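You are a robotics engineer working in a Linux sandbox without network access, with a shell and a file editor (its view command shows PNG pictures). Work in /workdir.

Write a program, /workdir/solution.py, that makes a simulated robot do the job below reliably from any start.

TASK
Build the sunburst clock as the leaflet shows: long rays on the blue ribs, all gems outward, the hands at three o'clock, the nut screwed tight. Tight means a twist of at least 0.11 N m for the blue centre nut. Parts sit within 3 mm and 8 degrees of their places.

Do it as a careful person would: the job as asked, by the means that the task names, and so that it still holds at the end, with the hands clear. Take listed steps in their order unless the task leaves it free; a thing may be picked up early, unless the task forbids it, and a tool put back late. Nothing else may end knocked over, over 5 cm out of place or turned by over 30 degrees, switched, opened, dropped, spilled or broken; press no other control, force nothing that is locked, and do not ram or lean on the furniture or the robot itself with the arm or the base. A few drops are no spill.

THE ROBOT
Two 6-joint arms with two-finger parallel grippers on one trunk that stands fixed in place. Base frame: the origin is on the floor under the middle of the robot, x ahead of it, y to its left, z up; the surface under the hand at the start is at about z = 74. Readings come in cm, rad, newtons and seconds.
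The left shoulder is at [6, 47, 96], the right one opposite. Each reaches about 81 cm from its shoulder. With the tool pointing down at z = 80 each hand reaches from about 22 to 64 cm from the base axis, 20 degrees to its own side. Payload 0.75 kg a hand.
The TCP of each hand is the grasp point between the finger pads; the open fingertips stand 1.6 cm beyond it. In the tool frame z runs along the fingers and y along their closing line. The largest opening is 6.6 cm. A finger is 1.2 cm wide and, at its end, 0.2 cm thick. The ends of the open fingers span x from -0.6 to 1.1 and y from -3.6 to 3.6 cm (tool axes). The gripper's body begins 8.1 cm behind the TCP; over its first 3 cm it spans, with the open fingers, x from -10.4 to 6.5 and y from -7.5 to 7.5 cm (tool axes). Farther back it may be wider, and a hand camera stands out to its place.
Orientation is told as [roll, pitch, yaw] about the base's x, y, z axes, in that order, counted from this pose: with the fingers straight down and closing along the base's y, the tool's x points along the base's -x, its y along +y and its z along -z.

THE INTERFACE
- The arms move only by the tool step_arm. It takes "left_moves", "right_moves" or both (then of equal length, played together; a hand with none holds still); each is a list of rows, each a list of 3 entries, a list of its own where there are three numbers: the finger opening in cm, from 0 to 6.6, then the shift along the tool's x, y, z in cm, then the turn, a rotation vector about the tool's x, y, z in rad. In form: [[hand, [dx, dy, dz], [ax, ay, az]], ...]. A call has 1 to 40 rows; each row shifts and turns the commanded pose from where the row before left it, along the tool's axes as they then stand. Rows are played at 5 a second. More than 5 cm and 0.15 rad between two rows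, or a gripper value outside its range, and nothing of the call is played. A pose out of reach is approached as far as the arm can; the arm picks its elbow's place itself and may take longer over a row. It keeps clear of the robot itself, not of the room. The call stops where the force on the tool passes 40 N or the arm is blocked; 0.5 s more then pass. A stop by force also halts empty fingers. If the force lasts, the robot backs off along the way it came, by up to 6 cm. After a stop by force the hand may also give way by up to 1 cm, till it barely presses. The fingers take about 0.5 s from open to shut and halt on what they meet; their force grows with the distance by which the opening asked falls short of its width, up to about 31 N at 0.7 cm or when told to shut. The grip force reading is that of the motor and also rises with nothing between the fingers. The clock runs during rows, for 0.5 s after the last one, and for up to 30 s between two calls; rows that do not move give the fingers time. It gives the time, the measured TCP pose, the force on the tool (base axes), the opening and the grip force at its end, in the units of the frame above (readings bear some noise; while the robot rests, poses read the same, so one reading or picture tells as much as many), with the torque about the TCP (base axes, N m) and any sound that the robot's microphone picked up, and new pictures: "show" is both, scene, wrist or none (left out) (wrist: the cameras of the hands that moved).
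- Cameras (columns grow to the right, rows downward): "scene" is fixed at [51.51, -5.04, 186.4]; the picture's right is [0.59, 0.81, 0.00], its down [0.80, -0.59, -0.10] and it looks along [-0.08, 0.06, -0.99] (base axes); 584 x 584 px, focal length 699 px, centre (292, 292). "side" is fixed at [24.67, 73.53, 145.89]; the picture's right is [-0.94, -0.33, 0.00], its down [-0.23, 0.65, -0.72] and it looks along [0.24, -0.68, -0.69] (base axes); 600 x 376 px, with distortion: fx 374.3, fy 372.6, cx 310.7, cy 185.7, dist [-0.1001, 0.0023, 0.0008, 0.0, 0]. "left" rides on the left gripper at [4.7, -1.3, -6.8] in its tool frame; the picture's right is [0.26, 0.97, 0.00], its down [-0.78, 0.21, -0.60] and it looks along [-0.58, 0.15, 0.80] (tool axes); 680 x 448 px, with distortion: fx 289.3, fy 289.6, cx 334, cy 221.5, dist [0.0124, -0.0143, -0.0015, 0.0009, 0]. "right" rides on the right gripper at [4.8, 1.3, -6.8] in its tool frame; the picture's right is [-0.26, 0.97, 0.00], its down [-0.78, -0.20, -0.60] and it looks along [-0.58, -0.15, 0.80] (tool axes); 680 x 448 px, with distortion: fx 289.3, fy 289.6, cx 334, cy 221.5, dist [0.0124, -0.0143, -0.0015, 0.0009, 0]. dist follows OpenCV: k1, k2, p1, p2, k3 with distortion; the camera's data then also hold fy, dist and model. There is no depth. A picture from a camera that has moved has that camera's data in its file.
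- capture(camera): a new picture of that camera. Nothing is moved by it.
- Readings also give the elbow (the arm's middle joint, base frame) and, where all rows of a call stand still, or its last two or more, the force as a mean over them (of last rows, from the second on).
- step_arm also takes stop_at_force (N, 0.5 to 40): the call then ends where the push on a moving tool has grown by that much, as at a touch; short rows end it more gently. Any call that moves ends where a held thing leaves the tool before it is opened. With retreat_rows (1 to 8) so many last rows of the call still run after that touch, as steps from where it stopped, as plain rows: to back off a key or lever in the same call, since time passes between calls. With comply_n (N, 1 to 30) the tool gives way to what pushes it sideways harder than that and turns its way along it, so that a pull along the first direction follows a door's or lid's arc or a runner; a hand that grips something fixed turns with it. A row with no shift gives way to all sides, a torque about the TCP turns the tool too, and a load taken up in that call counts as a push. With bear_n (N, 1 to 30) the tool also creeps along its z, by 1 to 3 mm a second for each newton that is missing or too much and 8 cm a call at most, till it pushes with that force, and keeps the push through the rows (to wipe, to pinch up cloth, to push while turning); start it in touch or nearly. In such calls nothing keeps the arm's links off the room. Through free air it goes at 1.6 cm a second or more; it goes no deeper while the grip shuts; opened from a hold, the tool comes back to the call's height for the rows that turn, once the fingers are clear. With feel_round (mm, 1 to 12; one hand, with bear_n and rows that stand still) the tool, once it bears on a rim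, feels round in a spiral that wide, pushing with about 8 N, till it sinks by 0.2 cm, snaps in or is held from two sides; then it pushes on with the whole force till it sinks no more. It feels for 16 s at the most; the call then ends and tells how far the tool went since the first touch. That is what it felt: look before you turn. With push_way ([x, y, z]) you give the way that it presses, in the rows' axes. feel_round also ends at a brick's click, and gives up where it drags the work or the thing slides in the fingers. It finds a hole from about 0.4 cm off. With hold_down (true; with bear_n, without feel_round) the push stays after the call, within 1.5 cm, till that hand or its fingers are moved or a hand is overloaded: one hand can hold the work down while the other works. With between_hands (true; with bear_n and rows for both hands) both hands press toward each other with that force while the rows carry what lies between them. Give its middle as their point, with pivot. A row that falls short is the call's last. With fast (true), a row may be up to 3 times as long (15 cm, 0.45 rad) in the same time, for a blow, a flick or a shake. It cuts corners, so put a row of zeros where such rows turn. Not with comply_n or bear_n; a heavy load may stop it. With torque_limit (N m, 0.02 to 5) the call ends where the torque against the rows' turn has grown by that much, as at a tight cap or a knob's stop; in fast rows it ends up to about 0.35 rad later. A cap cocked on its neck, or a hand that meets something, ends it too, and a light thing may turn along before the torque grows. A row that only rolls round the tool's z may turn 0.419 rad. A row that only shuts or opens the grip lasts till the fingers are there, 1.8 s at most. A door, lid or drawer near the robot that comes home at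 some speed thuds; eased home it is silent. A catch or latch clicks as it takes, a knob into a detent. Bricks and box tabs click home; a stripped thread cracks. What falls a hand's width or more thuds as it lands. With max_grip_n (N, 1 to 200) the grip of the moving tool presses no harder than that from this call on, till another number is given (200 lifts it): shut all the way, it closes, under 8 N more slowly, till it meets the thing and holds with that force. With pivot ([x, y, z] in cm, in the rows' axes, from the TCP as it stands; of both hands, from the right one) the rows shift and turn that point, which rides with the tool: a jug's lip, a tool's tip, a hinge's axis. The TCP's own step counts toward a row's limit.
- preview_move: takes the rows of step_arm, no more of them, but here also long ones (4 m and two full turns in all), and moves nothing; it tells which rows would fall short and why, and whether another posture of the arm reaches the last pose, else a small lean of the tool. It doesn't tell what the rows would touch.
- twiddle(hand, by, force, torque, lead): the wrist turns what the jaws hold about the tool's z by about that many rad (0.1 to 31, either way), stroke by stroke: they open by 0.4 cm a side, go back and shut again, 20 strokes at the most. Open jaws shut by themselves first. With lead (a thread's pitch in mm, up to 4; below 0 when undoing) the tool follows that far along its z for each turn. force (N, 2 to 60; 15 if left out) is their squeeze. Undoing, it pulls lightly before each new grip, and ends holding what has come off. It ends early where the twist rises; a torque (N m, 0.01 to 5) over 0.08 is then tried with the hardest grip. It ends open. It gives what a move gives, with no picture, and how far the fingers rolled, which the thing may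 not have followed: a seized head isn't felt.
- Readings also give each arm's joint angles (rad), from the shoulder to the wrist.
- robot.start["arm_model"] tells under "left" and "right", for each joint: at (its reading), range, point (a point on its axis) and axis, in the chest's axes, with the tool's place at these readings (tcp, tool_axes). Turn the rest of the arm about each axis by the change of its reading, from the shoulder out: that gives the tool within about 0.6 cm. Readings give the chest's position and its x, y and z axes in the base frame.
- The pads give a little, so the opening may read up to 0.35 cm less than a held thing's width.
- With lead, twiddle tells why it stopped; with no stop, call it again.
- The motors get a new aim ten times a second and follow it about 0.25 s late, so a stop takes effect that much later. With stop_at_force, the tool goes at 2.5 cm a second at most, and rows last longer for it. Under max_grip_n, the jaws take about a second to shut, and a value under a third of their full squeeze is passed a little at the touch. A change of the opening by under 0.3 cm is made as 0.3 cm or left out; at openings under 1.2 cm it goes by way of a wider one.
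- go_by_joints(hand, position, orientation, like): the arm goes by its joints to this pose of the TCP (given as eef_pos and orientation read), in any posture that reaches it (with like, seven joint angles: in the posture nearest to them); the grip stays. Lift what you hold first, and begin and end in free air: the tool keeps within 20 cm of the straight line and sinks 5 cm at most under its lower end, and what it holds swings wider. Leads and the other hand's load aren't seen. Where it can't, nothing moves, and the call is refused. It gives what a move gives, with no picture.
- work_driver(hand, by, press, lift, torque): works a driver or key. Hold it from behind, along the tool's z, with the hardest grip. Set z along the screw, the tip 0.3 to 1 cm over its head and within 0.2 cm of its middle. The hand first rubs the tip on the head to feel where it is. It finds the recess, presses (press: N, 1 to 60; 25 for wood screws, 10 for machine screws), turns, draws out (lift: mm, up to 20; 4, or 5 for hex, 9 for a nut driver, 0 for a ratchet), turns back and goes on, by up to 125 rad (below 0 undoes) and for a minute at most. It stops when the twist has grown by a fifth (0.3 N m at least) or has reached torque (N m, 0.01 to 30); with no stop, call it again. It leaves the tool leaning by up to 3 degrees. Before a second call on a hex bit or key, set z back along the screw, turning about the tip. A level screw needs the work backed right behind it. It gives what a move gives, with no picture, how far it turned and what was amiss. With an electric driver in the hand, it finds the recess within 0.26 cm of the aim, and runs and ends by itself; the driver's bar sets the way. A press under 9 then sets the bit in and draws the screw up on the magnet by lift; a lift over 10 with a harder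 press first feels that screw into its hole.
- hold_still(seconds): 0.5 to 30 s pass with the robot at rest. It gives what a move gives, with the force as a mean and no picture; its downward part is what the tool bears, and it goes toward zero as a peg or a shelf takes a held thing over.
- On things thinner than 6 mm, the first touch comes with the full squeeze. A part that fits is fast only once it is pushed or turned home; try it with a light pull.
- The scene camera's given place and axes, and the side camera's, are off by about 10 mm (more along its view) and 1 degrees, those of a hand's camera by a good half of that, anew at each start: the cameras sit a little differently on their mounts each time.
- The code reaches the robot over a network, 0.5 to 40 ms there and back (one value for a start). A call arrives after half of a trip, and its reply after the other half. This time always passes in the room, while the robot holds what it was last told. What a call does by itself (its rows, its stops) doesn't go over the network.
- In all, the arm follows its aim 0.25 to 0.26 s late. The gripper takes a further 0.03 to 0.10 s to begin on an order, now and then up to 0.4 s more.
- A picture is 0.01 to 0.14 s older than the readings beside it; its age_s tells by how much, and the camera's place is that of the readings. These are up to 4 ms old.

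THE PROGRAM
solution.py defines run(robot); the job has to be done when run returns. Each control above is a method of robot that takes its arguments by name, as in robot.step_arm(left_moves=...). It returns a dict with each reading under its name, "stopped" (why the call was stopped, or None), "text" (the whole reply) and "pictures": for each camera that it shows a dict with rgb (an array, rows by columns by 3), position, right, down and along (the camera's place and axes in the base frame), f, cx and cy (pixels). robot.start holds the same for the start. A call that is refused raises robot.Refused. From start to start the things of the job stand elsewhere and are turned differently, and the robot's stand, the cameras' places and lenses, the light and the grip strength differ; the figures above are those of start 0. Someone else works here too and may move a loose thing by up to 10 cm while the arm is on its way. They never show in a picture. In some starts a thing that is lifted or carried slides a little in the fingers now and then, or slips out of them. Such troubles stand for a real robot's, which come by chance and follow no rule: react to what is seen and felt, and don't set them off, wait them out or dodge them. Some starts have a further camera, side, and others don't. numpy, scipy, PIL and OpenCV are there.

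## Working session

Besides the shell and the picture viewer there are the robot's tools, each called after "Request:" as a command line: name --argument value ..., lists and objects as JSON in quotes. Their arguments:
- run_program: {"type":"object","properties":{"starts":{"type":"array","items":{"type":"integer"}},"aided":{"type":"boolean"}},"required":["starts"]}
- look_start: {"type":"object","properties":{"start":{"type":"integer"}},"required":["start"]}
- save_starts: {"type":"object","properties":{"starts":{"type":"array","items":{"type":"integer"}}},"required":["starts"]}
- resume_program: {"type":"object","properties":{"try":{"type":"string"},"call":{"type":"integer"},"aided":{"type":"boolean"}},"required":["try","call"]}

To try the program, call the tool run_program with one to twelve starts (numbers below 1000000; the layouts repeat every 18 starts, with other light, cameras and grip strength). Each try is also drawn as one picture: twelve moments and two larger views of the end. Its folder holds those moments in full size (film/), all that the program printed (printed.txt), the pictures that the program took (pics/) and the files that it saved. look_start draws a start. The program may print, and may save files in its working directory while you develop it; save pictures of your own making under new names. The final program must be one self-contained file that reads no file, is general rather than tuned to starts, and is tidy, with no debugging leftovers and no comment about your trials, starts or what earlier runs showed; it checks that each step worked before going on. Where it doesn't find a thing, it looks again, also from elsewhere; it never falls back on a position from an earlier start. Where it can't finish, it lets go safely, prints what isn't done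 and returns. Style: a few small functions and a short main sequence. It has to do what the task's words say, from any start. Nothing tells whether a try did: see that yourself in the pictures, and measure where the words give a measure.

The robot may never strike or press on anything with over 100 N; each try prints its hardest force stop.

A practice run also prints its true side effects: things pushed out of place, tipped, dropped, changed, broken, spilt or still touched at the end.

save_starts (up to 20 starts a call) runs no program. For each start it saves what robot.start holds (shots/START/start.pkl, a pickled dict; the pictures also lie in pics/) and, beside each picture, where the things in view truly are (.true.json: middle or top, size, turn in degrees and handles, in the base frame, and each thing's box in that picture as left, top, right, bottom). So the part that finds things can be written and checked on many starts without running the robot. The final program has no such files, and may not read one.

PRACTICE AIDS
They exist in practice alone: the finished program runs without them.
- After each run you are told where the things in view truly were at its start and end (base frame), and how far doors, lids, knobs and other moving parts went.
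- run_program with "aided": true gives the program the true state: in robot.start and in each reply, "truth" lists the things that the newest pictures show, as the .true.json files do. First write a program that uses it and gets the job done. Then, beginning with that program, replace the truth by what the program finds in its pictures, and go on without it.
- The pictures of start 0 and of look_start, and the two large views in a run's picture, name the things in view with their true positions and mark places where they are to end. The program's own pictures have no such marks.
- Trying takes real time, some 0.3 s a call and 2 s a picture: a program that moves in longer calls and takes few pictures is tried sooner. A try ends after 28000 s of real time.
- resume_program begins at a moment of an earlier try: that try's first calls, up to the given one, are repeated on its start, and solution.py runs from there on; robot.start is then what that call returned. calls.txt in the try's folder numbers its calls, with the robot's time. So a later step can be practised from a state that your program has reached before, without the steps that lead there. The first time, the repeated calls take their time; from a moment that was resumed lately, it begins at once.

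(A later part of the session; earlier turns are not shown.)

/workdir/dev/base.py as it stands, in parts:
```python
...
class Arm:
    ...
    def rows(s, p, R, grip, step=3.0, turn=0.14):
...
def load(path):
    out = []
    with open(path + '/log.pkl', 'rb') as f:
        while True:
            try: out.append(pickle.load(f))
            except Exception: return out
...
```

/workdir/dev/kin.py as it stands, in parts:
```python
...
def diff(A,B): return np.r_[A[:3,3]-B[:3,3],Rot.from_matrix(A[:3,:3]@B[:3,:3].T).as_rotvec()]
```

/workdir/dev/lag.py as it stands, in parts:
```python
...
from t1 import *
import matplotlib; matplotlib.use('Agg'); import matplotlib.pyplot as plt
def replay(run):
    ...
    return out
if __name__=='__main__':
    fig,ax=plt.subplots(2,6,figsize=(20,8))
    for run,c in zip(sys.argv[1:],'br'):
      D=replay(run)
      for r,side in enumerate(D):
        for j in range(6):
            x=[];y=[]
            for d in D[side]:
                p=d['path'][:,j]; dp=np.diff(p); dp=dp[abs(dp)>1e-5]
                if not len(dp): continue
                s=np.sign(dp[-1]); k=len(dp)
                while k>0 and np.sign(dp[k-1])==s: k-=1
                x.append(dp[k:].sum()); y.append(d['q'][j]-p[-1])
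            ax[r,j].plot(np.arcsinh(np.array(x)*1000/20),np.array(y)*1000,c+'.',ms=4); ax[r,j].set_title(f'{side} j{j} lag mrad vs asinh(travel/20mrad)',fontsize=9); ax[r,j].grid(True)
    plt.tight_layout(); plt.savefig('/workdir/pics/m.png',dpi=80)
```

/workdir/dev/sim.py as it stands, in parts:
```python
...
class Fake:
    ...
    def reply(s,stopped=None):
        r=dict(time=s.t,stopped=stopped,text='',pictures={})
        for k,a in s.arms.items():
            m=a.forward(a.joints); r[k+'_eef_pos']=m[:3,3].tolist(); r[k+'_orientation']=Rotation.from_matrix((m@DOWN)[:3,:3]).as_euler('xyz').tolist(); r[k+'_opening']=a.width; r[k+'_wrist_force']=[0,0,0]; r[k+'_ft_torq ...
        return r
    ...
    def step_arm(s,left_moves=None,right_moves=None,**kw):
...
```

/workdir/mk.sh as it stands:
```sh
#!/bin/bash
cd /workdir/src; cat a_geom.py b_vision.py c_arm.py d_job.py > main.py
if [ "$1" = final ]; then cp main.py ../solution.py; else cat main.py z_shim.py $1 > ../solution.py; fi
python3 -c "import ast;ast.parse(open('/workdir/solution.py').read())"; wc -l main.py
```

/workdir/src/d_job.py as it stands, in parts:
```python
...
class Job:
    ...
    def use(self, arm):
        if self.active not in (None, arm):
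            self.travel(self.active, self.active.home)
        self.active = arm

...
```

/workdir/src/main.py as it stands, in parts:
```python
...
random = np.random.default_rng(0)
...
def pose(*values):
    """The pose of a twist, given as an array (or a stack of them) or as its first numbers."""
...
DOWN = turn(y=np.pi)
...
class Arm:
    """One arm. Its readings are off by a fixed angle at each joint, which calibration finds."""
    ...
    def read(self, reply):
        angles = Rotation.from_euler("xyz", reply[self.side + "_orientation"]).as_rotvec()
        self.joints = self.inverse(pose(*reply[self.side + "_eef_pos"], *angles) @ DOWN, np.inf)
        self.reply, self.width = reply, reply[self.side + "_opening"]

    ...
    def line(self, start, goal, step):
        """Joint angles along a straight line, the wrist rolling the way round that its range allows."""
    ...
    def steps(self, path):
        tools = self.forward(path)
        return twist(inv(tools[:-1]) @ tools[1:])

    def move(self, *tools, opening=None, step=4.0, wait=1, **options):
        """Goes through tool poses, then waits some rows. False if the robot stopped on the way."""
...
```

View /workdir/pics/m.png

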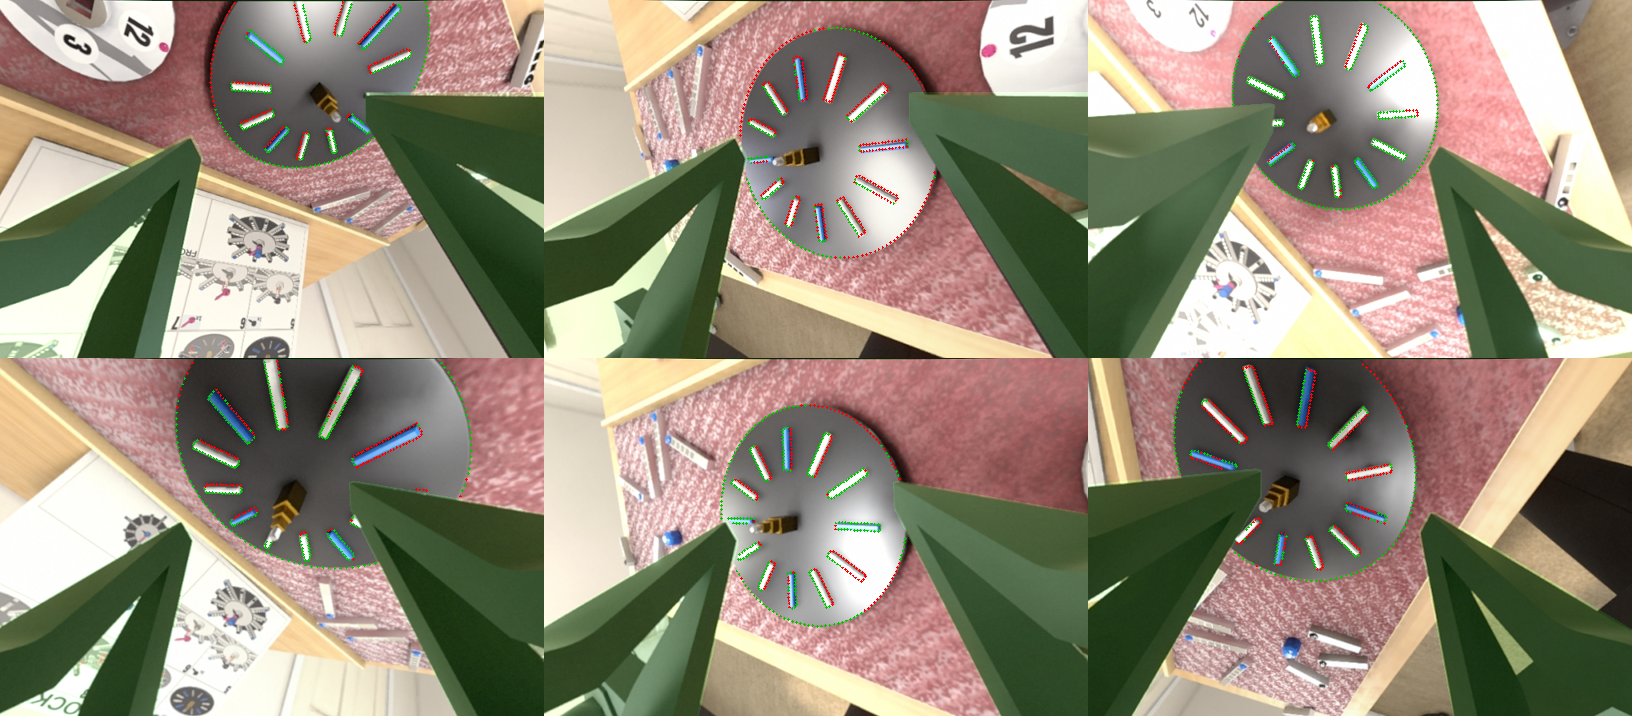

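```bash
cd /workdir/dev && cat > plot.py <<'E'
import cv2, numpy as np
COL=[(200,0,0),(0,0,220),(0,150,0),(0,140,200),(150,0,150),(100,100,100),(150,150,0)]
def panel(series,title,size=(300,260),xr=None,yr=None):
    W,H=size; im=np.full((H,W,3),255,np.uint8); X=np.concatenate([s[0] for s in series]); Y=np.concatenate([s[1] for s in series])
    xr=xr or (X.min(),X.max()+1e-9); yr=yr or (np.percentile(Y,.5),np.percentile(Y,99.5)+1e-9)
    fx=lambda x:int(30+(x-xr[0])/(xr[1]-xr[0])*(W-36)); fy=lambda y:int(H-18-(y-yr[0])/(yr[1]-yr[0])*(H-36))
    for r,f,ax in ((xr,fx,0),(yr,fy,1)):
        st=10**np.floor(np.log10((r[1]-r[0])/3)); st*=[k for k in (1,2,5,10) if (r[1]-r[0])/st/k<8][0]
        for v in np.arange(np.ceil(r[0]/st)*st,r[1],st):
            c=(150,)*3 if abs(v)<1e-9 else (225,)*3
            if ax: cv2.line(im,(30,f(v)),(W,f(v)),c); cv2.putText(im,'%g'%round(v,6),(0,f(v)+4),0,.35,0)
            else: cv2.line(im,(f(v),15),(f(v),H-15),c); cv2.putText(im,'%g'%round(v,6),(f(v)-6,H-4),0,.35,0)
    for s,c in zip(series,COL*5):
        for x,y in zip(*s[:2]): cv2.circle(im,(fx(x),fy(y)),1,c,-1)
    cv2.putText(im,title,(30,11),0,.4,0); return im
def save(rows): cv2.imwrite('/workdir/pics/m.png',np.vstack([np.hstack(r) for r in rows]))
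E
python3 - <<'E'
s=open('lag.py').read()
s=s.replace("import matplotlib; matplotlib.use('Agg'); import matplotlib.pyplot as plt","import plot")
s=s[:s.index("if __name__")]+'''if __name__=='__main__':
    DD=[replay(r) for r in sys.argv[1:]]; rows=[]
    for side in ('left','right'):
        rows.append([])
        for j in range(6):
          ser=[]
          for D in DD:
            x=[];y=[]
            for d in D[side]:
                p=d['path'][:,j]; dp=np.diff(p); dp=dp[abs(dp)>1e-5]
                if not len(dp): continue
                s=np.sign(dp[-1]); k=len(dp)
                while k>0 and np.sign(dp[k-1])==s: k-=1
                x.append(dp[k:].sum()); y.append(d['q'][j]-p[-1])
            ser.append((np.arcsinh(np.array(x)*1000/20),np.array(y)*1000))
          rows[-1].append(plot.panel(ser,f'{side} j{j} lag mrad vs asinh(travel/20)',(270,300)))
    plot.save(rows)
'''
open('lag.py','w').write(s)
E
python3 lag.py ../runs/009_start17 ../runs/009_start0
```

```text
(no output)
```

View /workdir/pics/m.png

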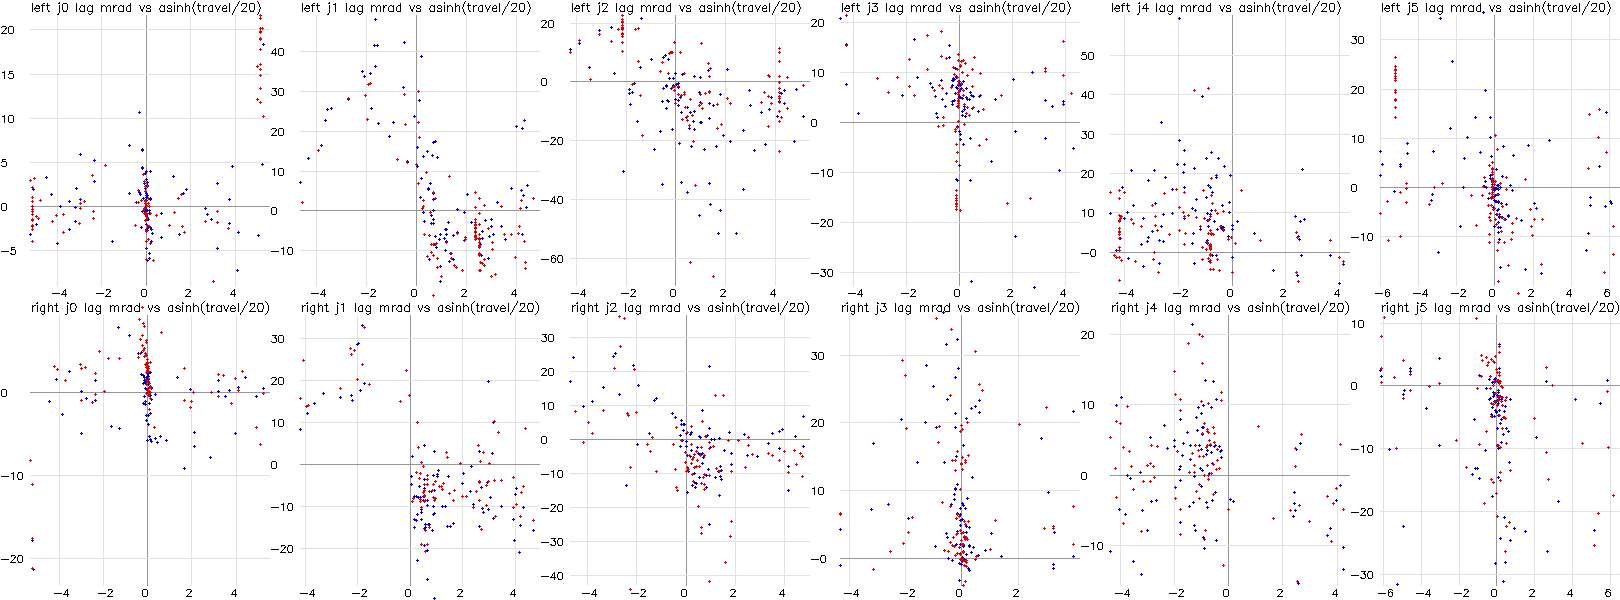

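```bash
cd /workdir/dev && cat > lag2.py <<'E'
from lag import *
D=replay(sys.argv[1]); side=sys.argv[2]; rows=[[],[],[]]
for j in range(6):
    ser=[([],[]) for _ in range(3)]
    for d in D[side]:
        p=d['path'][:,j]; mv=d['q'][j]-d['q0'][j]; k=2 if abs(mv)<.002 else int(mv>0)
        ser[k][0].append(d['n']); ser[k][1].append(1000*(d['q'][j]-p[-1]))
    rows[j//2].append(plot.panel([(np.array(a),np.array(b)) for a,b in ser],f'j{j} blue: moved -, red: moved +, green: still',(800,280)))
plot.save(rows)
np.set_printoptions(precision=1,suppress=True,linewidth=200)
for d in D[side][8:36]: print(d['n'],len(d['path'])-1,'cmd',1000*(d['path'][-1]-d['path'][0]),'mv',1000*(d['q']-d['q0']),'lag',1000*(d['q']-d['path'][-1]))
E
python3 lag2.py ../runs/009_start17 left | sed 's/  */ /g'
```

```text
18 23 cmd [1954.5 -882.8 596.4 -33.8 735.5 3456.3] mv [1967.7 -914.6 624.1 -46.7 722.3 3462.5] lag [ 18.4 -3.9 17.4 -16.2 -1.4 15.2]
34 23 cmd [-1601.1 1354. -1304.5 14.5 -56.4 -3134.6] mv [-1617.5 1360. -1325.4 28.2 -44.8 -3151.4] lag [ 1.9 2.2 -3.5 -2.5 10.2 -1.6]
36 5 cmd [ 31.1 -18.5 238.2 0.4 -222.7 41.9] mv [ 32.5 -16.6 218.3 1.1 -214.8 41.8] lag [ 3.4 4.1 -23.4 -1.9 18.1 -1.7]
38 3 cmd [ -1.3 14. 23.6 -5.2 -35.9 3.8] mv [ -2. 10.1 33.2 0.2 -43.3 2.4] lag [ 2.6 0.2 -13.8 3.5 10.7 -3.1]
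39 2 cmd [ 0.7 14.8 -6.8 -5.5 -6.2 1.5] mv [ -0.7 12.4 0.8 -4.9 -11.3 1.8] lag [ 1.3 -2.2 -6.2 4.1 5.5 -2.8]
40 3 cmd [0. 0. 0. 0. 0. 0.] mv [ 0.3 -1.1 3. -1.8 -2.9 0.9] lag [ 1.5 -3.3 -3.2 2.3 2.6 -1.9]
41 9 cmd [-237.3 -162.4 138.6 10.2 23.2 -255.4] mv [-240.6 -162. 139. 10.7 27. -254.8] lag [-1.7 -3. -2.8 2.7 6.4 -1.4]
43 3 cmd [ 4.4 22.4 0.9 -3.7 -15.9 8.6] mv [ 3.5 19.4 2.9 -2.1 -23.1 3.9] lag [-2.6 -6. -0.8 4.3 -0.8 -6. ]
44 2 cmd [ 0.8 12.7 2.1 -1.5 -6.6 4.6] mv [ 0.7 17.7 1.1 0.8 0.3 0.2] lag [ -2.8 -1. -1.8 6.7 6.2 -10.5]
45 2 cmd [ 0.2 5.6 4.4 -2.5 -20.9 4.6] mv [ 0.3 6.2 -4.3 -0. -19. 9.2] lag [ -2.6 -0.5 -10.5 9.2 8.2 -5.9]
46 2 cmd [ -0.1 10.4 11.4 -2.5 -15.7 -4.6] mv [ 1.6 -1.4 5.9 -4.6 -8.8 3.1] lag [ -0.9 -12.3 -15.9 7. 15.1 1.8]
47 3 cmd [0. 0. 0. 0. 0. 0.] mv [ 0. 0.3 -1.2 -0. 1. 0. ] lag [ -0.9 -12. -17.1 7. 16. 1.8]
48 3 cmd [ -0.9 -80.8 -60. 7.2 127.6 1.5] mv [ 0.5 -34.9 -50.4 1.4 119.3 -5.9] lag [ 0.5 33.9 -7.5 1.3 7.7 -5.5]
50 10 cmd [ 609.1 -356.3 646.8 3.1 -288.2 1210.9] mv [ 601.4 -364.5 647.5 -2.7 -293.9 1203.6] lag [ -7.2 25.6 -6.8 -4.5 1.9 -12.9]
52 5 cmd [ 42.5 127. 9.1 0.3 -135.8 12.6] mv [ 46.5 93. 19.8 1.4 -140.6 17.6] lag [-3.2 -8.5 3.8 -3.4 -2.9 -7.9]
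54 3 cmd [ 4.1 29.8 -0.5 -2.8 -21. 9.7] mv [ 8.1 32.4 -1.4 -10.8 -15.9 25.9] lag [ 0.7 -5.9 2.9 -11.4 2.2 8.3]
55 2 cmd [ -3.9 12.5 2. 8. -21.1 -16.2] mv [ -0.2 15.4 -1.3 7.8 -13.5 -17.4] lag [ 4.4 -3. -0.4 -11.6 9.7 7.1]
56 3 cmd [0. 0. 0. 0. 0. 0.] mv [-3. 1.7 -1.1 5.4 -1.4 -8.6] lag [ 1.4 -1.4 -1.5 -6.2 8.4 -1.5]
57 34 cmd [-870.4 281.9 -743.1 -5.5 459. 3266.4] mv [-868.5 288.9 -764.6 9.1 467. 3264. ] lag [ 3.3 5.6 -23. 8.3 16.3 -3.9]
59 3 cmd [ -0.2 5.3 36.1 -23.8 -38.1 7.8] mv [ 0.4 13.4 24.5 -25.1 -33.1 14. ] lag [ 3.9 13.6 -34.6 7. 21.3 2.3]
60 2 cmd [ -0.5 1. 16.6 1.4 -19. -6.5] mv [ -0.7 -1.6 35.2 1.1 -32. -11. ] lag [ 3.7 11.1 -16. 6.7 8.3 -2.2]
61 2 cmd [ 0.3 11.8 -13.2 0.2 -1.6 4.7] mv [ -0.4 7.7 -14. 0.1 2.8 1.6] lag [ 3. 6.9 -16.8 6.6 12.6 -5.4]
62 2 cmd [ 0.7 14.9 3.3 0.1 -17.6 3.5] mv [ 0.4 12.3 -0.8 -0.3 -13.7 7.5] lag [ 2.7 4.3 -20.9 6.2 16.5 -1.4]
63 3 cmd [0. 0. 0. 0. 0. 0.] mv [-1.9 1.1 -0.1 1.8 -2.1 -1.5] lag [ 0.8 5.5 -21.1 8. 14.4 -2.8]
64 3 cmd [ 0.8 -61.4 -63.9 8.4 124.1 -4.4] mv [ 2.3 -32.3 -45.2 6.4 112.9 1. ] lag [ 2.3 34.6 -2.4 5.9 3.2 2.5]
66 11 cmd [ 472.4 -393.2 774.5 423.1 -733.8 174.9] mv [ 474.6 -405. 774. 407.6 -736.6 181.9] lag [ 4.5 22.7 -2.9 -9.6 0.4 9.5]
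68 5 cmd [ -16.4 99.5 80.3 152.4 -151.6 -187.6] mv [ -19.5 65.6 87.5 171.8 -149.1 -210.2] lag [ 1.5 -11.2 4.3 9.9 2.8 -13.1]
70 3 cmd [ 0.1 35.3 -8.4 -1.8 -19.7 1.5] mv [ 0. 35.7 -3.6 -12.4 -16.1 18.4] lag [ 1.5 -10.8 9.1 -0.8 6.4 3.7]
```

View /workdir/pics/m.png

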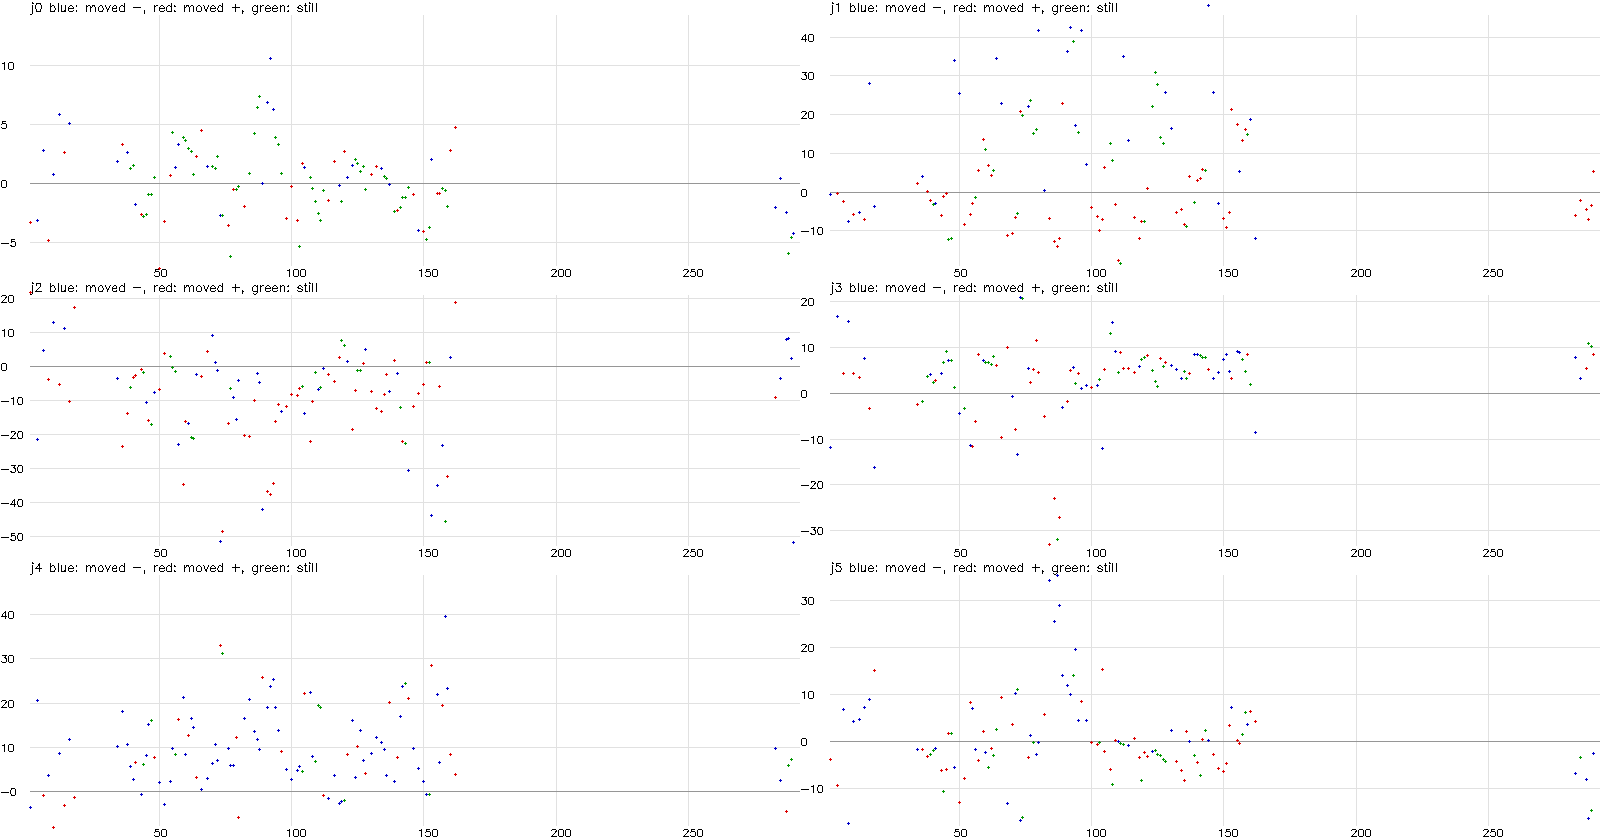

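```bash
cd /workdir && cat > /tmp/x_steps.py <<'E'

def _run(robot):
    arm = Arm(robot, "left"); rng = np.random.default_rng(1); out = []
    def go(q, rows, wait, tag):
        path = np.linspace(arm.aim, q, rows + 1); arm.aim = q
        r = robot.step_arm(left_moves=[[6.6, s[:3], s[3:]] for s in arm.steps(path).tolist() + [[0.0] * 6] * wait]); arm.read(r)
        out.append((tag, q, arm.joints, np.array(r['left_joint angles']), rows, wait, r['time']))
    for k, (r, yaw) in enumerate(((50, -0.5), (58.0, 0.5), (59.3, -1.5))):
        arm.move(pose(6 + r * np.cos(.6), 47 - r * np.sin(.6), 82, 0, 0, yaw) @ DOWN)
        q0 = arm.aim.copy(); out.append(((k, 'go'), q0, arm.joints, np.array(arm.reply['left_joint angles']), 0, 0, 0))
        for _ in range(2): go(q0, 1, 0, (k, 'still'))
        for d in (6, 6, 6, 6, 6, 6, 0, -6, -6, -6, -6, -6, -6, -6, -6, -6, -6, 0, 0, 2, 2, 50, 0, 2, 2, 0, -60, 0, -2, -2, 0, 50, 0, -50, 0):
            go(arm.aim + d * 1e-3 * np.array([.5, 1, 1, 1, 1, 1]), 1, 0, (k, d))
        sign = rng.choice([-1, 1], 6)
        for i in range(25):
            sign *= np.where(rng.random(6) < .3, -1, 1); sign = np.where(abs(arm.aim - q0) > .04, -np.sign(arm.aim - q0), sign)
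            go(arm.aim + sign * rng.random(6) * .02 * np.array([.5, 1.5, 1, 1, 1, 1]), 1, i % 3, (k, 'r'))
    _pk.dump(out, open('steps.pkl', 'wb'))
E
./mk.sh /tmp/x_steps.py
```

```text
745 main.py
```

Request:
run_program --starts '[0,17]' --aided true

```text
start 0: the program crashed; ended at 19 s after 25 calls; force stops 0; side effects: none; picture: runs/010_start0/film.png
truly, at the start (base frame, cm): long ray middle [46.2, 37.0, 75.8], turned -25.0 degrees; short ray middle [38.8, -34.0, 75.8], turned -179.0 degrees; short ray middle [28.7, -31.2, 75.8], turned -2.0 degrees; long ray middle [53.8, 28.5, 75.8], turned -91.0 degrees; short ray middle [33.3, -23.9, 75.8], turned -99.0 degrees; short ray middle [31.1, -18.0, 75.8], turned -92.0 degrees; long ray middle [53.8, 23.5, 75.8], turned -90.0 degrees; short ray middle [37.3, 40.6, 75.8], turned 51.0 degrees; short ray middle [36.4, 27.1, 75.8], turned -44.0 degrees; long ray middle [46.6, 14.0, 75.8], turned 76.0 degrees; short ray middle [27.7, 25.0, 75.8], turned -180.0 degrees; short ray middle [31.1, 21.5, 75.8], turned 2.0 degrees; clock dial middle [52.3, -27.2, 75.7], turned -84.0 degrees; hour hand middle [46.1, -43.3, 75.4], turned 123.0 degrees; minute hand middle [44.2, -38.5, 75.4], turned -90.0 degrees; blue centre nut middle [43.5, 25.5, 76.1], turned -90.0 degrees
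truly, at the end (base frame, cm): long ray middle [46.2, 37.0, 75.8], turned -25.0 degrees; short ray middle [38.8, -34.0, 75.8], turned -179.0 degrees; short ray middle [28.7, -31.2, 75.8], turned -2.0 degrees; long ray middle [53.8, 28.5, 75.8], turned -91.0 degrees; short ray middle [33.3, -23.9, 75.8], turned -99.0 degrees; short ray middle [31.1, -18.0, 75.8], turned -92.0 degrees; long ray middle [53.8, 23.5, 75.8], turned -90.0 degrees; short ray middle [37.3, 40.6, 75.8], turned 51.0 degrees; short ray middle [36.4, 27.1, 75.8], turned -44.0 degrees; long ray middle [46.6, 14.0, 75.8], turned 76.0 degrees; short ray middle [27.7, 25.0, 75.8], turned -180.0 degrees; short ray middle [31.1, 21.5, 75.8], turned 2.0 degrees; clock dial middle [52.3, -27.2, 75.7], turned -84.0 degrees; hour hand middle [46.1, -43.3, 75.4], turned 123.0 degrees; minute hand middle [44.2, -38.5, 75.4], turned -90.0 degrees; blue centre nut middle [43.5, 25.5, 76.1], turned -90.0 degrees
Traceback (most recent call last):
  File "solution.py", line 809, in run
    try: _run(_L)
         ~~~~^^^^
  File "solution.py", line 824, in _run
    go(arm.aim + d * 1e-3 * np.array([.5, 1, 1, 1, 1, 1]), 1, 0, (k, d))
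    ~~^^^^^^^^^^^^^^^^^^^^^^^^^^^^^^^^^^^^^^^^^^^^^^^^^^^^^^^^^^^^^^^^^^
  File "solution.py", line 817, in go
    r = robot.step_arm(left_moves=[[6.6, s[:3], s[3:]] for s in arm.steps(path).tolist() + [[0.0] * 6] * wait]); arm.read(r)
  File "solution.py", line 766, in call
    r = getattr(s.robot, name)(**kw); s.put(name, kw, r); return r
Refused: row 1 steps farther than a row can; nothing moved

start 17: the program crashed; ended at 20 s after 25 calls; force stops 0; side effects: none; picture: runs/010_start17/film.png
truly, at the start (base frame, cm): long ray middle [50.6, 40.0, 75.8], turned -33.0 degrees; short ray middle [29.6, -38.1, 75.8], turned 142.0 degrees; short ray middle [34.6, -31.4, 75.8], turned -88.0 degrees; long ray middle [53.8, 28.5, 75.8], turned -91.0 degrees; short ray middle [37.9, -22.9, 75.8], turned 42.0 degrees; short ray middle [29.1, -19.9, 75.8], turned -143.0 degrees; long ray middle [53.8, 23.5, 75.8], turned -90.0 degrees; short ray middle [31.2, 40.8, 75.8], turned 155.0 degrees; short ray middle [28.4, 30.7, 75.8], turned -28.0 degrees; long ray middle [53.7, 16.2, 75.8], turned -1.0 degrees; short ray middle [38.1, 26.7, 75.8], turned -41.0 degrees; short ray middle [39.8, 18.6, 75.8], turned 89.0 degrees; clock dial middle [53.2, -24.7, 75.7], turned -169.0 degrees; hour hand middle [51.4, -45.5, 75.4], turned -169.0 degrees; minute hand middle [44.2, -38.5, 75.4], turned -90.0 degrees; blue centre nut middle [44.3, 30.4, 76.1], turned 147.0 degrees
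truly, at the end (base frame, cm): long ray middle [50.6, 40.0, 75.8], turned -33.0 degrees; short ray middle [29.6, -38.1, 75.8], turned 142.0 degrees; short ray middle [34.6, -31.4, 75.8], turned -88.0 degrees; long ray middle [53.8, 28.5, 75.8], turned -91.0 degrees; short ray middle [37.9, -22.9, 75.8], turned 42.0 degrees; short ray middle [29.1, -19.9, 75.8], turned -143.0 degrees; long ray middle [53.8, 23.5, 75.8], turned -90.0 degrees; short ray middle [31.2, 40.8, 75.8], turned 155.0 degrees; short ray middle [28.4, 30.7, 75.8], turned -28.0 degrees; long ray middle [53.7, 16.2, 75.8], turned -1.0 degrees; short ray middle [38.1, 26.7, 75.8], turned -41.0 degrees; short ray middle [39.8, 18.6, 75.8], turned 89.0 degrees; clock dial middle [53.2, -24.7, 75.7], turned -169.0 degrees; hour hand middle [51.4, -45.5, 75.4], turned -169.0 degrees; minute hand middle [44.2, -38.5, 75.4], turned -90.0 degrees; blue centre nut middle [44.3, 30.4, 76.1], turned 147.0 degrees
Traceback (most recent call last):
  File "solution.py", line 809, in run
    try: _run(_L)
         ~~~~^^^^
  File "solution.py", line 824, in _run
    go(arm.aim + d * 1e-3 * np.array([.5, 1, 1, 1, 1, 1]), 1, 0, (k, d))
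    ~~^^^^^^^^^^^^^^^^^^^^^^^^^^^^^^^^^^^^^^^^^^^^^^^^^^^^^^^^^^^^^^^^^^
  File "solution.py", line 817, in go
    r = robot.step_arm(left_moves=[[6.6, s[:3], s[3:]] for s in arm.steps(path).tolist() + [[0.0] * 6] * wait]); arm.read(r)
  File "solution.py", line 766, in call
    r = getattr(s.robot, name)(**kw); s.put(name, kw, r); return r
Refused: row 1 steps farther than a row can; nothing moved
```

```bash
cd /workdir && sed -i 's/np.array(\[.5, 1, 1, 1, 1, 1\]), 1, 0, (k, d))/np.array([.5, 1, 1, 1, 1, 1]), 1 + (abs(d) > 20), 0, (k, d))/' /tmp/x_steps.py && ./mk.sh /tmp/x_steps.py
```

```text
745 main.py
```

Request:
run_program --starts '[17]' --aided true

```text
start 17: the program ran to its end; ended at 164 s after 189 calls; force stops 0; side effects: none; picture: runs/011_start17/film.png
truly, at the start (base frame, cm): long ray middle [50.6, 40.0, 75.8], turned -33.0 degrees; short ray middle [29.6, -38.1, 75.8], turned 142.0 degrees; short ray middle [34.6, -31.4, 75.8], turned -88.0 degrees; long ray middle [53.8, 28.5, 75.8], turned -91.0 degrees; short ray middle [37.9, -22.9, 75.8], turned 42.0 degrees; short ray middle [29.1, -19.9, 75.8], turned -143.0 degrees; long ray middle [53.8, 23.5, 75.8], turned -90.0 degrees; short ray middle [31.2, 40.8, 75.8], turned 155.0 degrees; short ray middle [28.4, 30.7, 75.8], turned -28.0 degrees; long ray middle [53.7, 16.2, 75.8], turned -1.0 degrees; short ray middle [38.1, 26.7, 75.8], turned -41.0 degrees; short ray middle [39.8, 18.6, 75.8], turned 89.0 degrees; clock dial middle [53.2, -24.7, 75.7], turned -169.0 degrees; hour hand middle [51.4, -45.5, 75.4], turned -169.0 degrees; minute hand middle [44.2, -38.5, 75.4], turned -90.0 degrees; blue centre nut middle [44.3, 30.4, 76.1], turned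 147.0 degrees
truly, at the end (base frame, cm): long ray middle [50.6, 40.0, 75.8], turned -33.0 degrees; short ray middle [29.6, -38.1, 75.8], turned 142.0 degrees; short ray middle [34.6, -31.4, 75.8], turned -88.0 degrees; long ray middle [53.8, 28.5, 75.8], turned -91.0 degrees; short ray middle [37.9, -22.9, 75.8], turned 42.0 degrees; short ray middle [29.1, -19.9, 75.8], turned -143.0 degrees; long ray middle [53.8, 23.5, 75.8], turned -90.0 degrees; short ray middle [31.2, 40.8, 75.8], turned 155.0 degrees; short ray middle [28.4, 30.7, 75.8], turned -28.0 degrees; long ray middle [53.7, 16.2, 75.8], turned -1.0 degrees; short ray middle [38.1, 26.7, 75.8], turned -41.0 degrees; short ray middle [39.8, 18.6, 75.8], turned 89.0 degrees; clock dial middle [53.2, -24.7, 75.7], turned -169.0 degrees; hour hand middle [51.4, -45.5, 75.4], turned -169.0 degrees; minute hand middle [44.2, -38.5, 75.4], turned -90.0 degrees; blue centre nut middle [44.3, 30.4, 76.1], turned 147.0 degrees
cpu 0 sim 163.8 calls 190
```

```bash
cd /workdir && python3 - <<'E'
import pickle,numpy as np
np.set_printoptions(precision=0,suppress=True,linewidth=200,formatter={'float':lambda x:'%4.0f'%x})
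o=pickle.load(open('runs/011_start17/steps.pkl','rb'))
for i,(tag,q,m,ja,rows,wait,t) in enumerate(o):
    if tag[1]=='go': print(np.round(q,3).tolist(),np.round(m,3).tolist(),ja.tolist())
    if tag[1]!='r' and tag[0] in(0,2) and i: print('%5s'%tag[1],'mv',1000*(m-o[i-1][2]),'lag',1000*(m-q))
E
```

```text
[-0.6, 0.869, 1.179, -0.0, 1.094, -0.1] [-0.603, 0.867, 1.177, 0.001, 1.108, -0.109] [0.602, 0.672, 0.0, 1.37, 0.0, 1.11, 0.108]
still mv [  -0    0   -1   -0    0   -0] lag [  -3   -1   -3    1   15  -10]
still mv [   0    0   -1    0    0    0] lag [  -3   -1   -4    1   15  -10]
    6 mv [   2    3    0    6   -1   11] lag [  -4   -4  -10    1    8   -4]
    6 mv [   5    4   10    5   -2   10] lag [  -2   -6   -6   -1    0   -0]
    6 mv [   2    9    4    6    8    3] lag [  -3   -3   -8   -1    3   -3]
    6 mv [   1    2    7    6    2    6] lag [  -5   -6   -7   -1   -1   -3]
    6 mv [   4    7    4    6    7   10] lag [  -4   -5   -9   -0    0    0]
    6 mv [   4    7    4    4    7    5] lag [  -3   -4  -11   -2    1   -1]
    0 mv [  -0    2    1    4    4   -2] lag [  -3   -3  -10    2    5   -2]
   -6 mv [   1    1   -1   -4    0   -1] lag [   1    4   -6    4   11    3]
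   -6 mv [  -0    0   -9   -6   -4   -7] lag [   3   10   -8    4   14    2]
   -6 mv [  -3    0   -0   -7  -12    1] lag [   3   17   -2    3    8    9]
   -6 mv [  -2   -1  -11   -7   -5   -8] lag [   4   22   -7    2   10    7]
   -6 mv [  -6   -2   -1   -1   -4  -14] lag [   1   26   -2    7   12   -1]
   -6 mv [  -1   -3  -15   -6   -0   -6] lag [   3   29  -11    6   18   -1]
   -6 mv [  -4   -5   -3   -4   -7   -2] lag [   2   30   -7    8   17    3]
   -6 mv [  -4  -10   -4  -12  -13   -8] lag [   1   25   -5    3   10    2]
   -6 mv [  -4   -7    1   -4   -6   -8] lag [   1   25    1    5   10   -0]
   -6 mv [  -4   -4  -11   -6   -1   -3] lag [  -0   27   -4    5   15    3]
    0 mv [   0   -1   -2   -2    1    1] lag [   0   26   -6    3   16    4]
    0 mv [  -0    0   -2    0    1   -0] lag [   0   26   -7    3   17    4]
    2 mv [   0   -0    0   -2   -6    0] lag [  -1   24   -9   -0   10    2]
    2 mv [   0   -1    2    0   -3    0] lag [  -1   22   -9   -2    5    0]
   50 mv [  25   28   46   50   43   43] lag [  -1   -1  -14   -2   -2   -6]
    0 mv [   0   -0    3    0   -1    2] lag [  -1   -1  -11   -2   -3   -4]
    2 mv [   0    4    1    6    8    1] lag [  -2    1  -11    2    3   -5]
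    2 mv [  -0    0    5   -0   -0    2] lag [  -3   -1   -9    0    1   -5]
    0 mv [  -0   -0    1    0   -1    2] lag [  -3   -1   -8    0    0   -4]
  -60 mv [ -26  -31  -52  -56  -50  -52] lag [   1   28    0    4   10    4]
    0 mv [   0   -0   -2   -2    1    1] lag [   2   28   -2    2   11    6]
   -2 mv [   1   -1   -3   -1   -1   -8] lag [   3   29   -3    3   11    0]
   -2 mv [  -4   -2   -2    1   -3   -4] lag [   1   29   -2    6   11   -2]
    0 mv [  -0   -0   -1    0    1   -0] lag [   1   29   -3    6   12   -2]
   50 mv [  21   20   44   41   34   47] lag [  -3   -1   -9   -3   -4   -5]
    0 mv [   0    1   -1   -0    2    1] lag [  -3    0  -10   -3   -2   -4]
  -50 mv [ -24  -15  -49  -41  -37  -49] lag [  -2   35   -9    6   11   -3]
    0 mv [  -1   -1   -5    1   -0   -1] lag [  -3   34  -14    7   11   -4]
[-0.6, 1.196, 0.55, 0.0, 1.396, -1.1] [-0.599, 1.204, 0.533, -0.001, 1.408, -1.095] [0.599, 1.009, 0.0, 0.728, 0.002, 1.408, 1.094]
[-0.6, 1.291, 0.361, -0.0, 1.489, 0.9] [-0.601, 1.302, 0.343, -0.001, 1.501, 0.898] [0.602, 1.108, 0.0, 0.536, 0.0, 1.503, -0.899]
   go mv [  13  118 -172   15  129 2022] lag [  -1   10  -18   -1   12   -2]
still mv [  -0    2   -4    1    3   -0] lag [  -1   12  -22   -0   15   -2]
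still mv [   0    0    0    0    0    0] lag [  -1   12  -22   -0   15   -2]
    6 mv [   4    2    7    4   -2   12] lag [  -1    8  -21   -2    7    4]
    6 mv [   2   14  -10    6   19    1] lag [  -1   16  -38   -3   20   -0]
    6 mv [   0    2   18    8    0    1] lag [  -4   11  -25   -0   14   -5]
    6 mv [   3   10   -2    6    8   11] lag [  -4   16  -34   -0   16   -0]
    6 mv [   5    2    5    3    1    2] lag [  -2   11  -34   -4   11   -4]
    6 mv [   4    4   14    8    9   13] lag [  -0    9  -27   -2   14    3]
    0 mv [   0    1   -2    2    2   -0] lag [  -0   10  -28   -1   16    3]
   -6 mv [  -2    7    0    1   -5   -2] lag [   1   23  -22    6   17    7]
   -6 mv [  -1   -4   -2   -7   -8  -10] lag [   3   25  -18    6   15    3]
   -6 mv [  -2   -1    4   -7  -17   -1] lag [   4   30   -8    4    4    8]
   -6 mv [  -3   -0  -18   -6    6  -11] lag [   4   36  -20    4   17    3]
   -6 mv [  -3    0  -26   -5    4   -2] lag [   3   42  -40    6   26    7]
   -6 mv [  -4   -1   -5   -5   -8  -12] lag [   3   47  -40    7   25    1]
   -6 mv [  -4   -7   -4   -7   -9   -6] lag [   1   46  -38    5   22    1]
   -6 mv [   0   -1  -23   -6    6    2] lag [   4   51  -55    5   34    9]
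   -6 mv [  -5   -2  -12   -4   -2  -14] lag [   2   55  -61    7   38    1]
   -6 mv [  -3   -6    9  -10  -13   -1] lag [   2   55  -46    3   30    5]
    0 mv [  -0    3   -8    0    2    0] lag [   2   57  -54    3   32    6]
    0 mv [   0   -2    2   -1   -2    0] lag [   2   56  -51    3   30    6]
    2 mv [   0   -4    8    0   -3    0] lag [   1   50  -45    1   26    4]
    2 mv [  -0   -8   11    1   -4   -0] lag [   0   40  -36   -1   20    2]
   50 mv [  25   22   49   51   43   47] lag [  -0   12  -37    0   13   -1]
    0 mv [   0    3   -1    0    2   -0] lag [  -0   15  -38    1   15   -1]
    2 mv [   0   16  -16    1   18    2] lag [  -1   29  -57   -1   31   -2]
    2 mv [  -1    4    2    2    3    6] lag [  -3   32  -56   -1   31    2]
    0 mv [   0   -2    1    1   -1    0] lag [  -2   30  -55    1   30    2]
  -60 mv [ -27  -39  -40  -56  -68  -58] lag [   0   50  -35    4   23    4]
    0 mv [   0   -8   13   -3  -13   -1] lag [   0   43  -22    2   10    4]
   -2 mv [  -1   -2  -21    2   13   -2] lag [   1   43  -41    6   25    4]
   -2 mv [   0   -5   14   -3  -14    0] lag [   2   40  -25    5   13    7]
    0 mv [  -0    1   -2    0    1   -0] lag [   2   40  -27    5   14    6]
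   50 mv [  27   15   59   45   43   43] lag [   4    5  -18    0    7   -1]
    0 mv [  -0    9  -11    2   11   -0] lag [   4   14  -29    2   18   -1]
  -50 mv [ -30   -5 -120  -45  -12  -47] lag [  -1   60  -99    7   56    2]
    0 mv [   1   -0  -10   -2    4    0] lag [  -1   60 -109    5   60    2]
```

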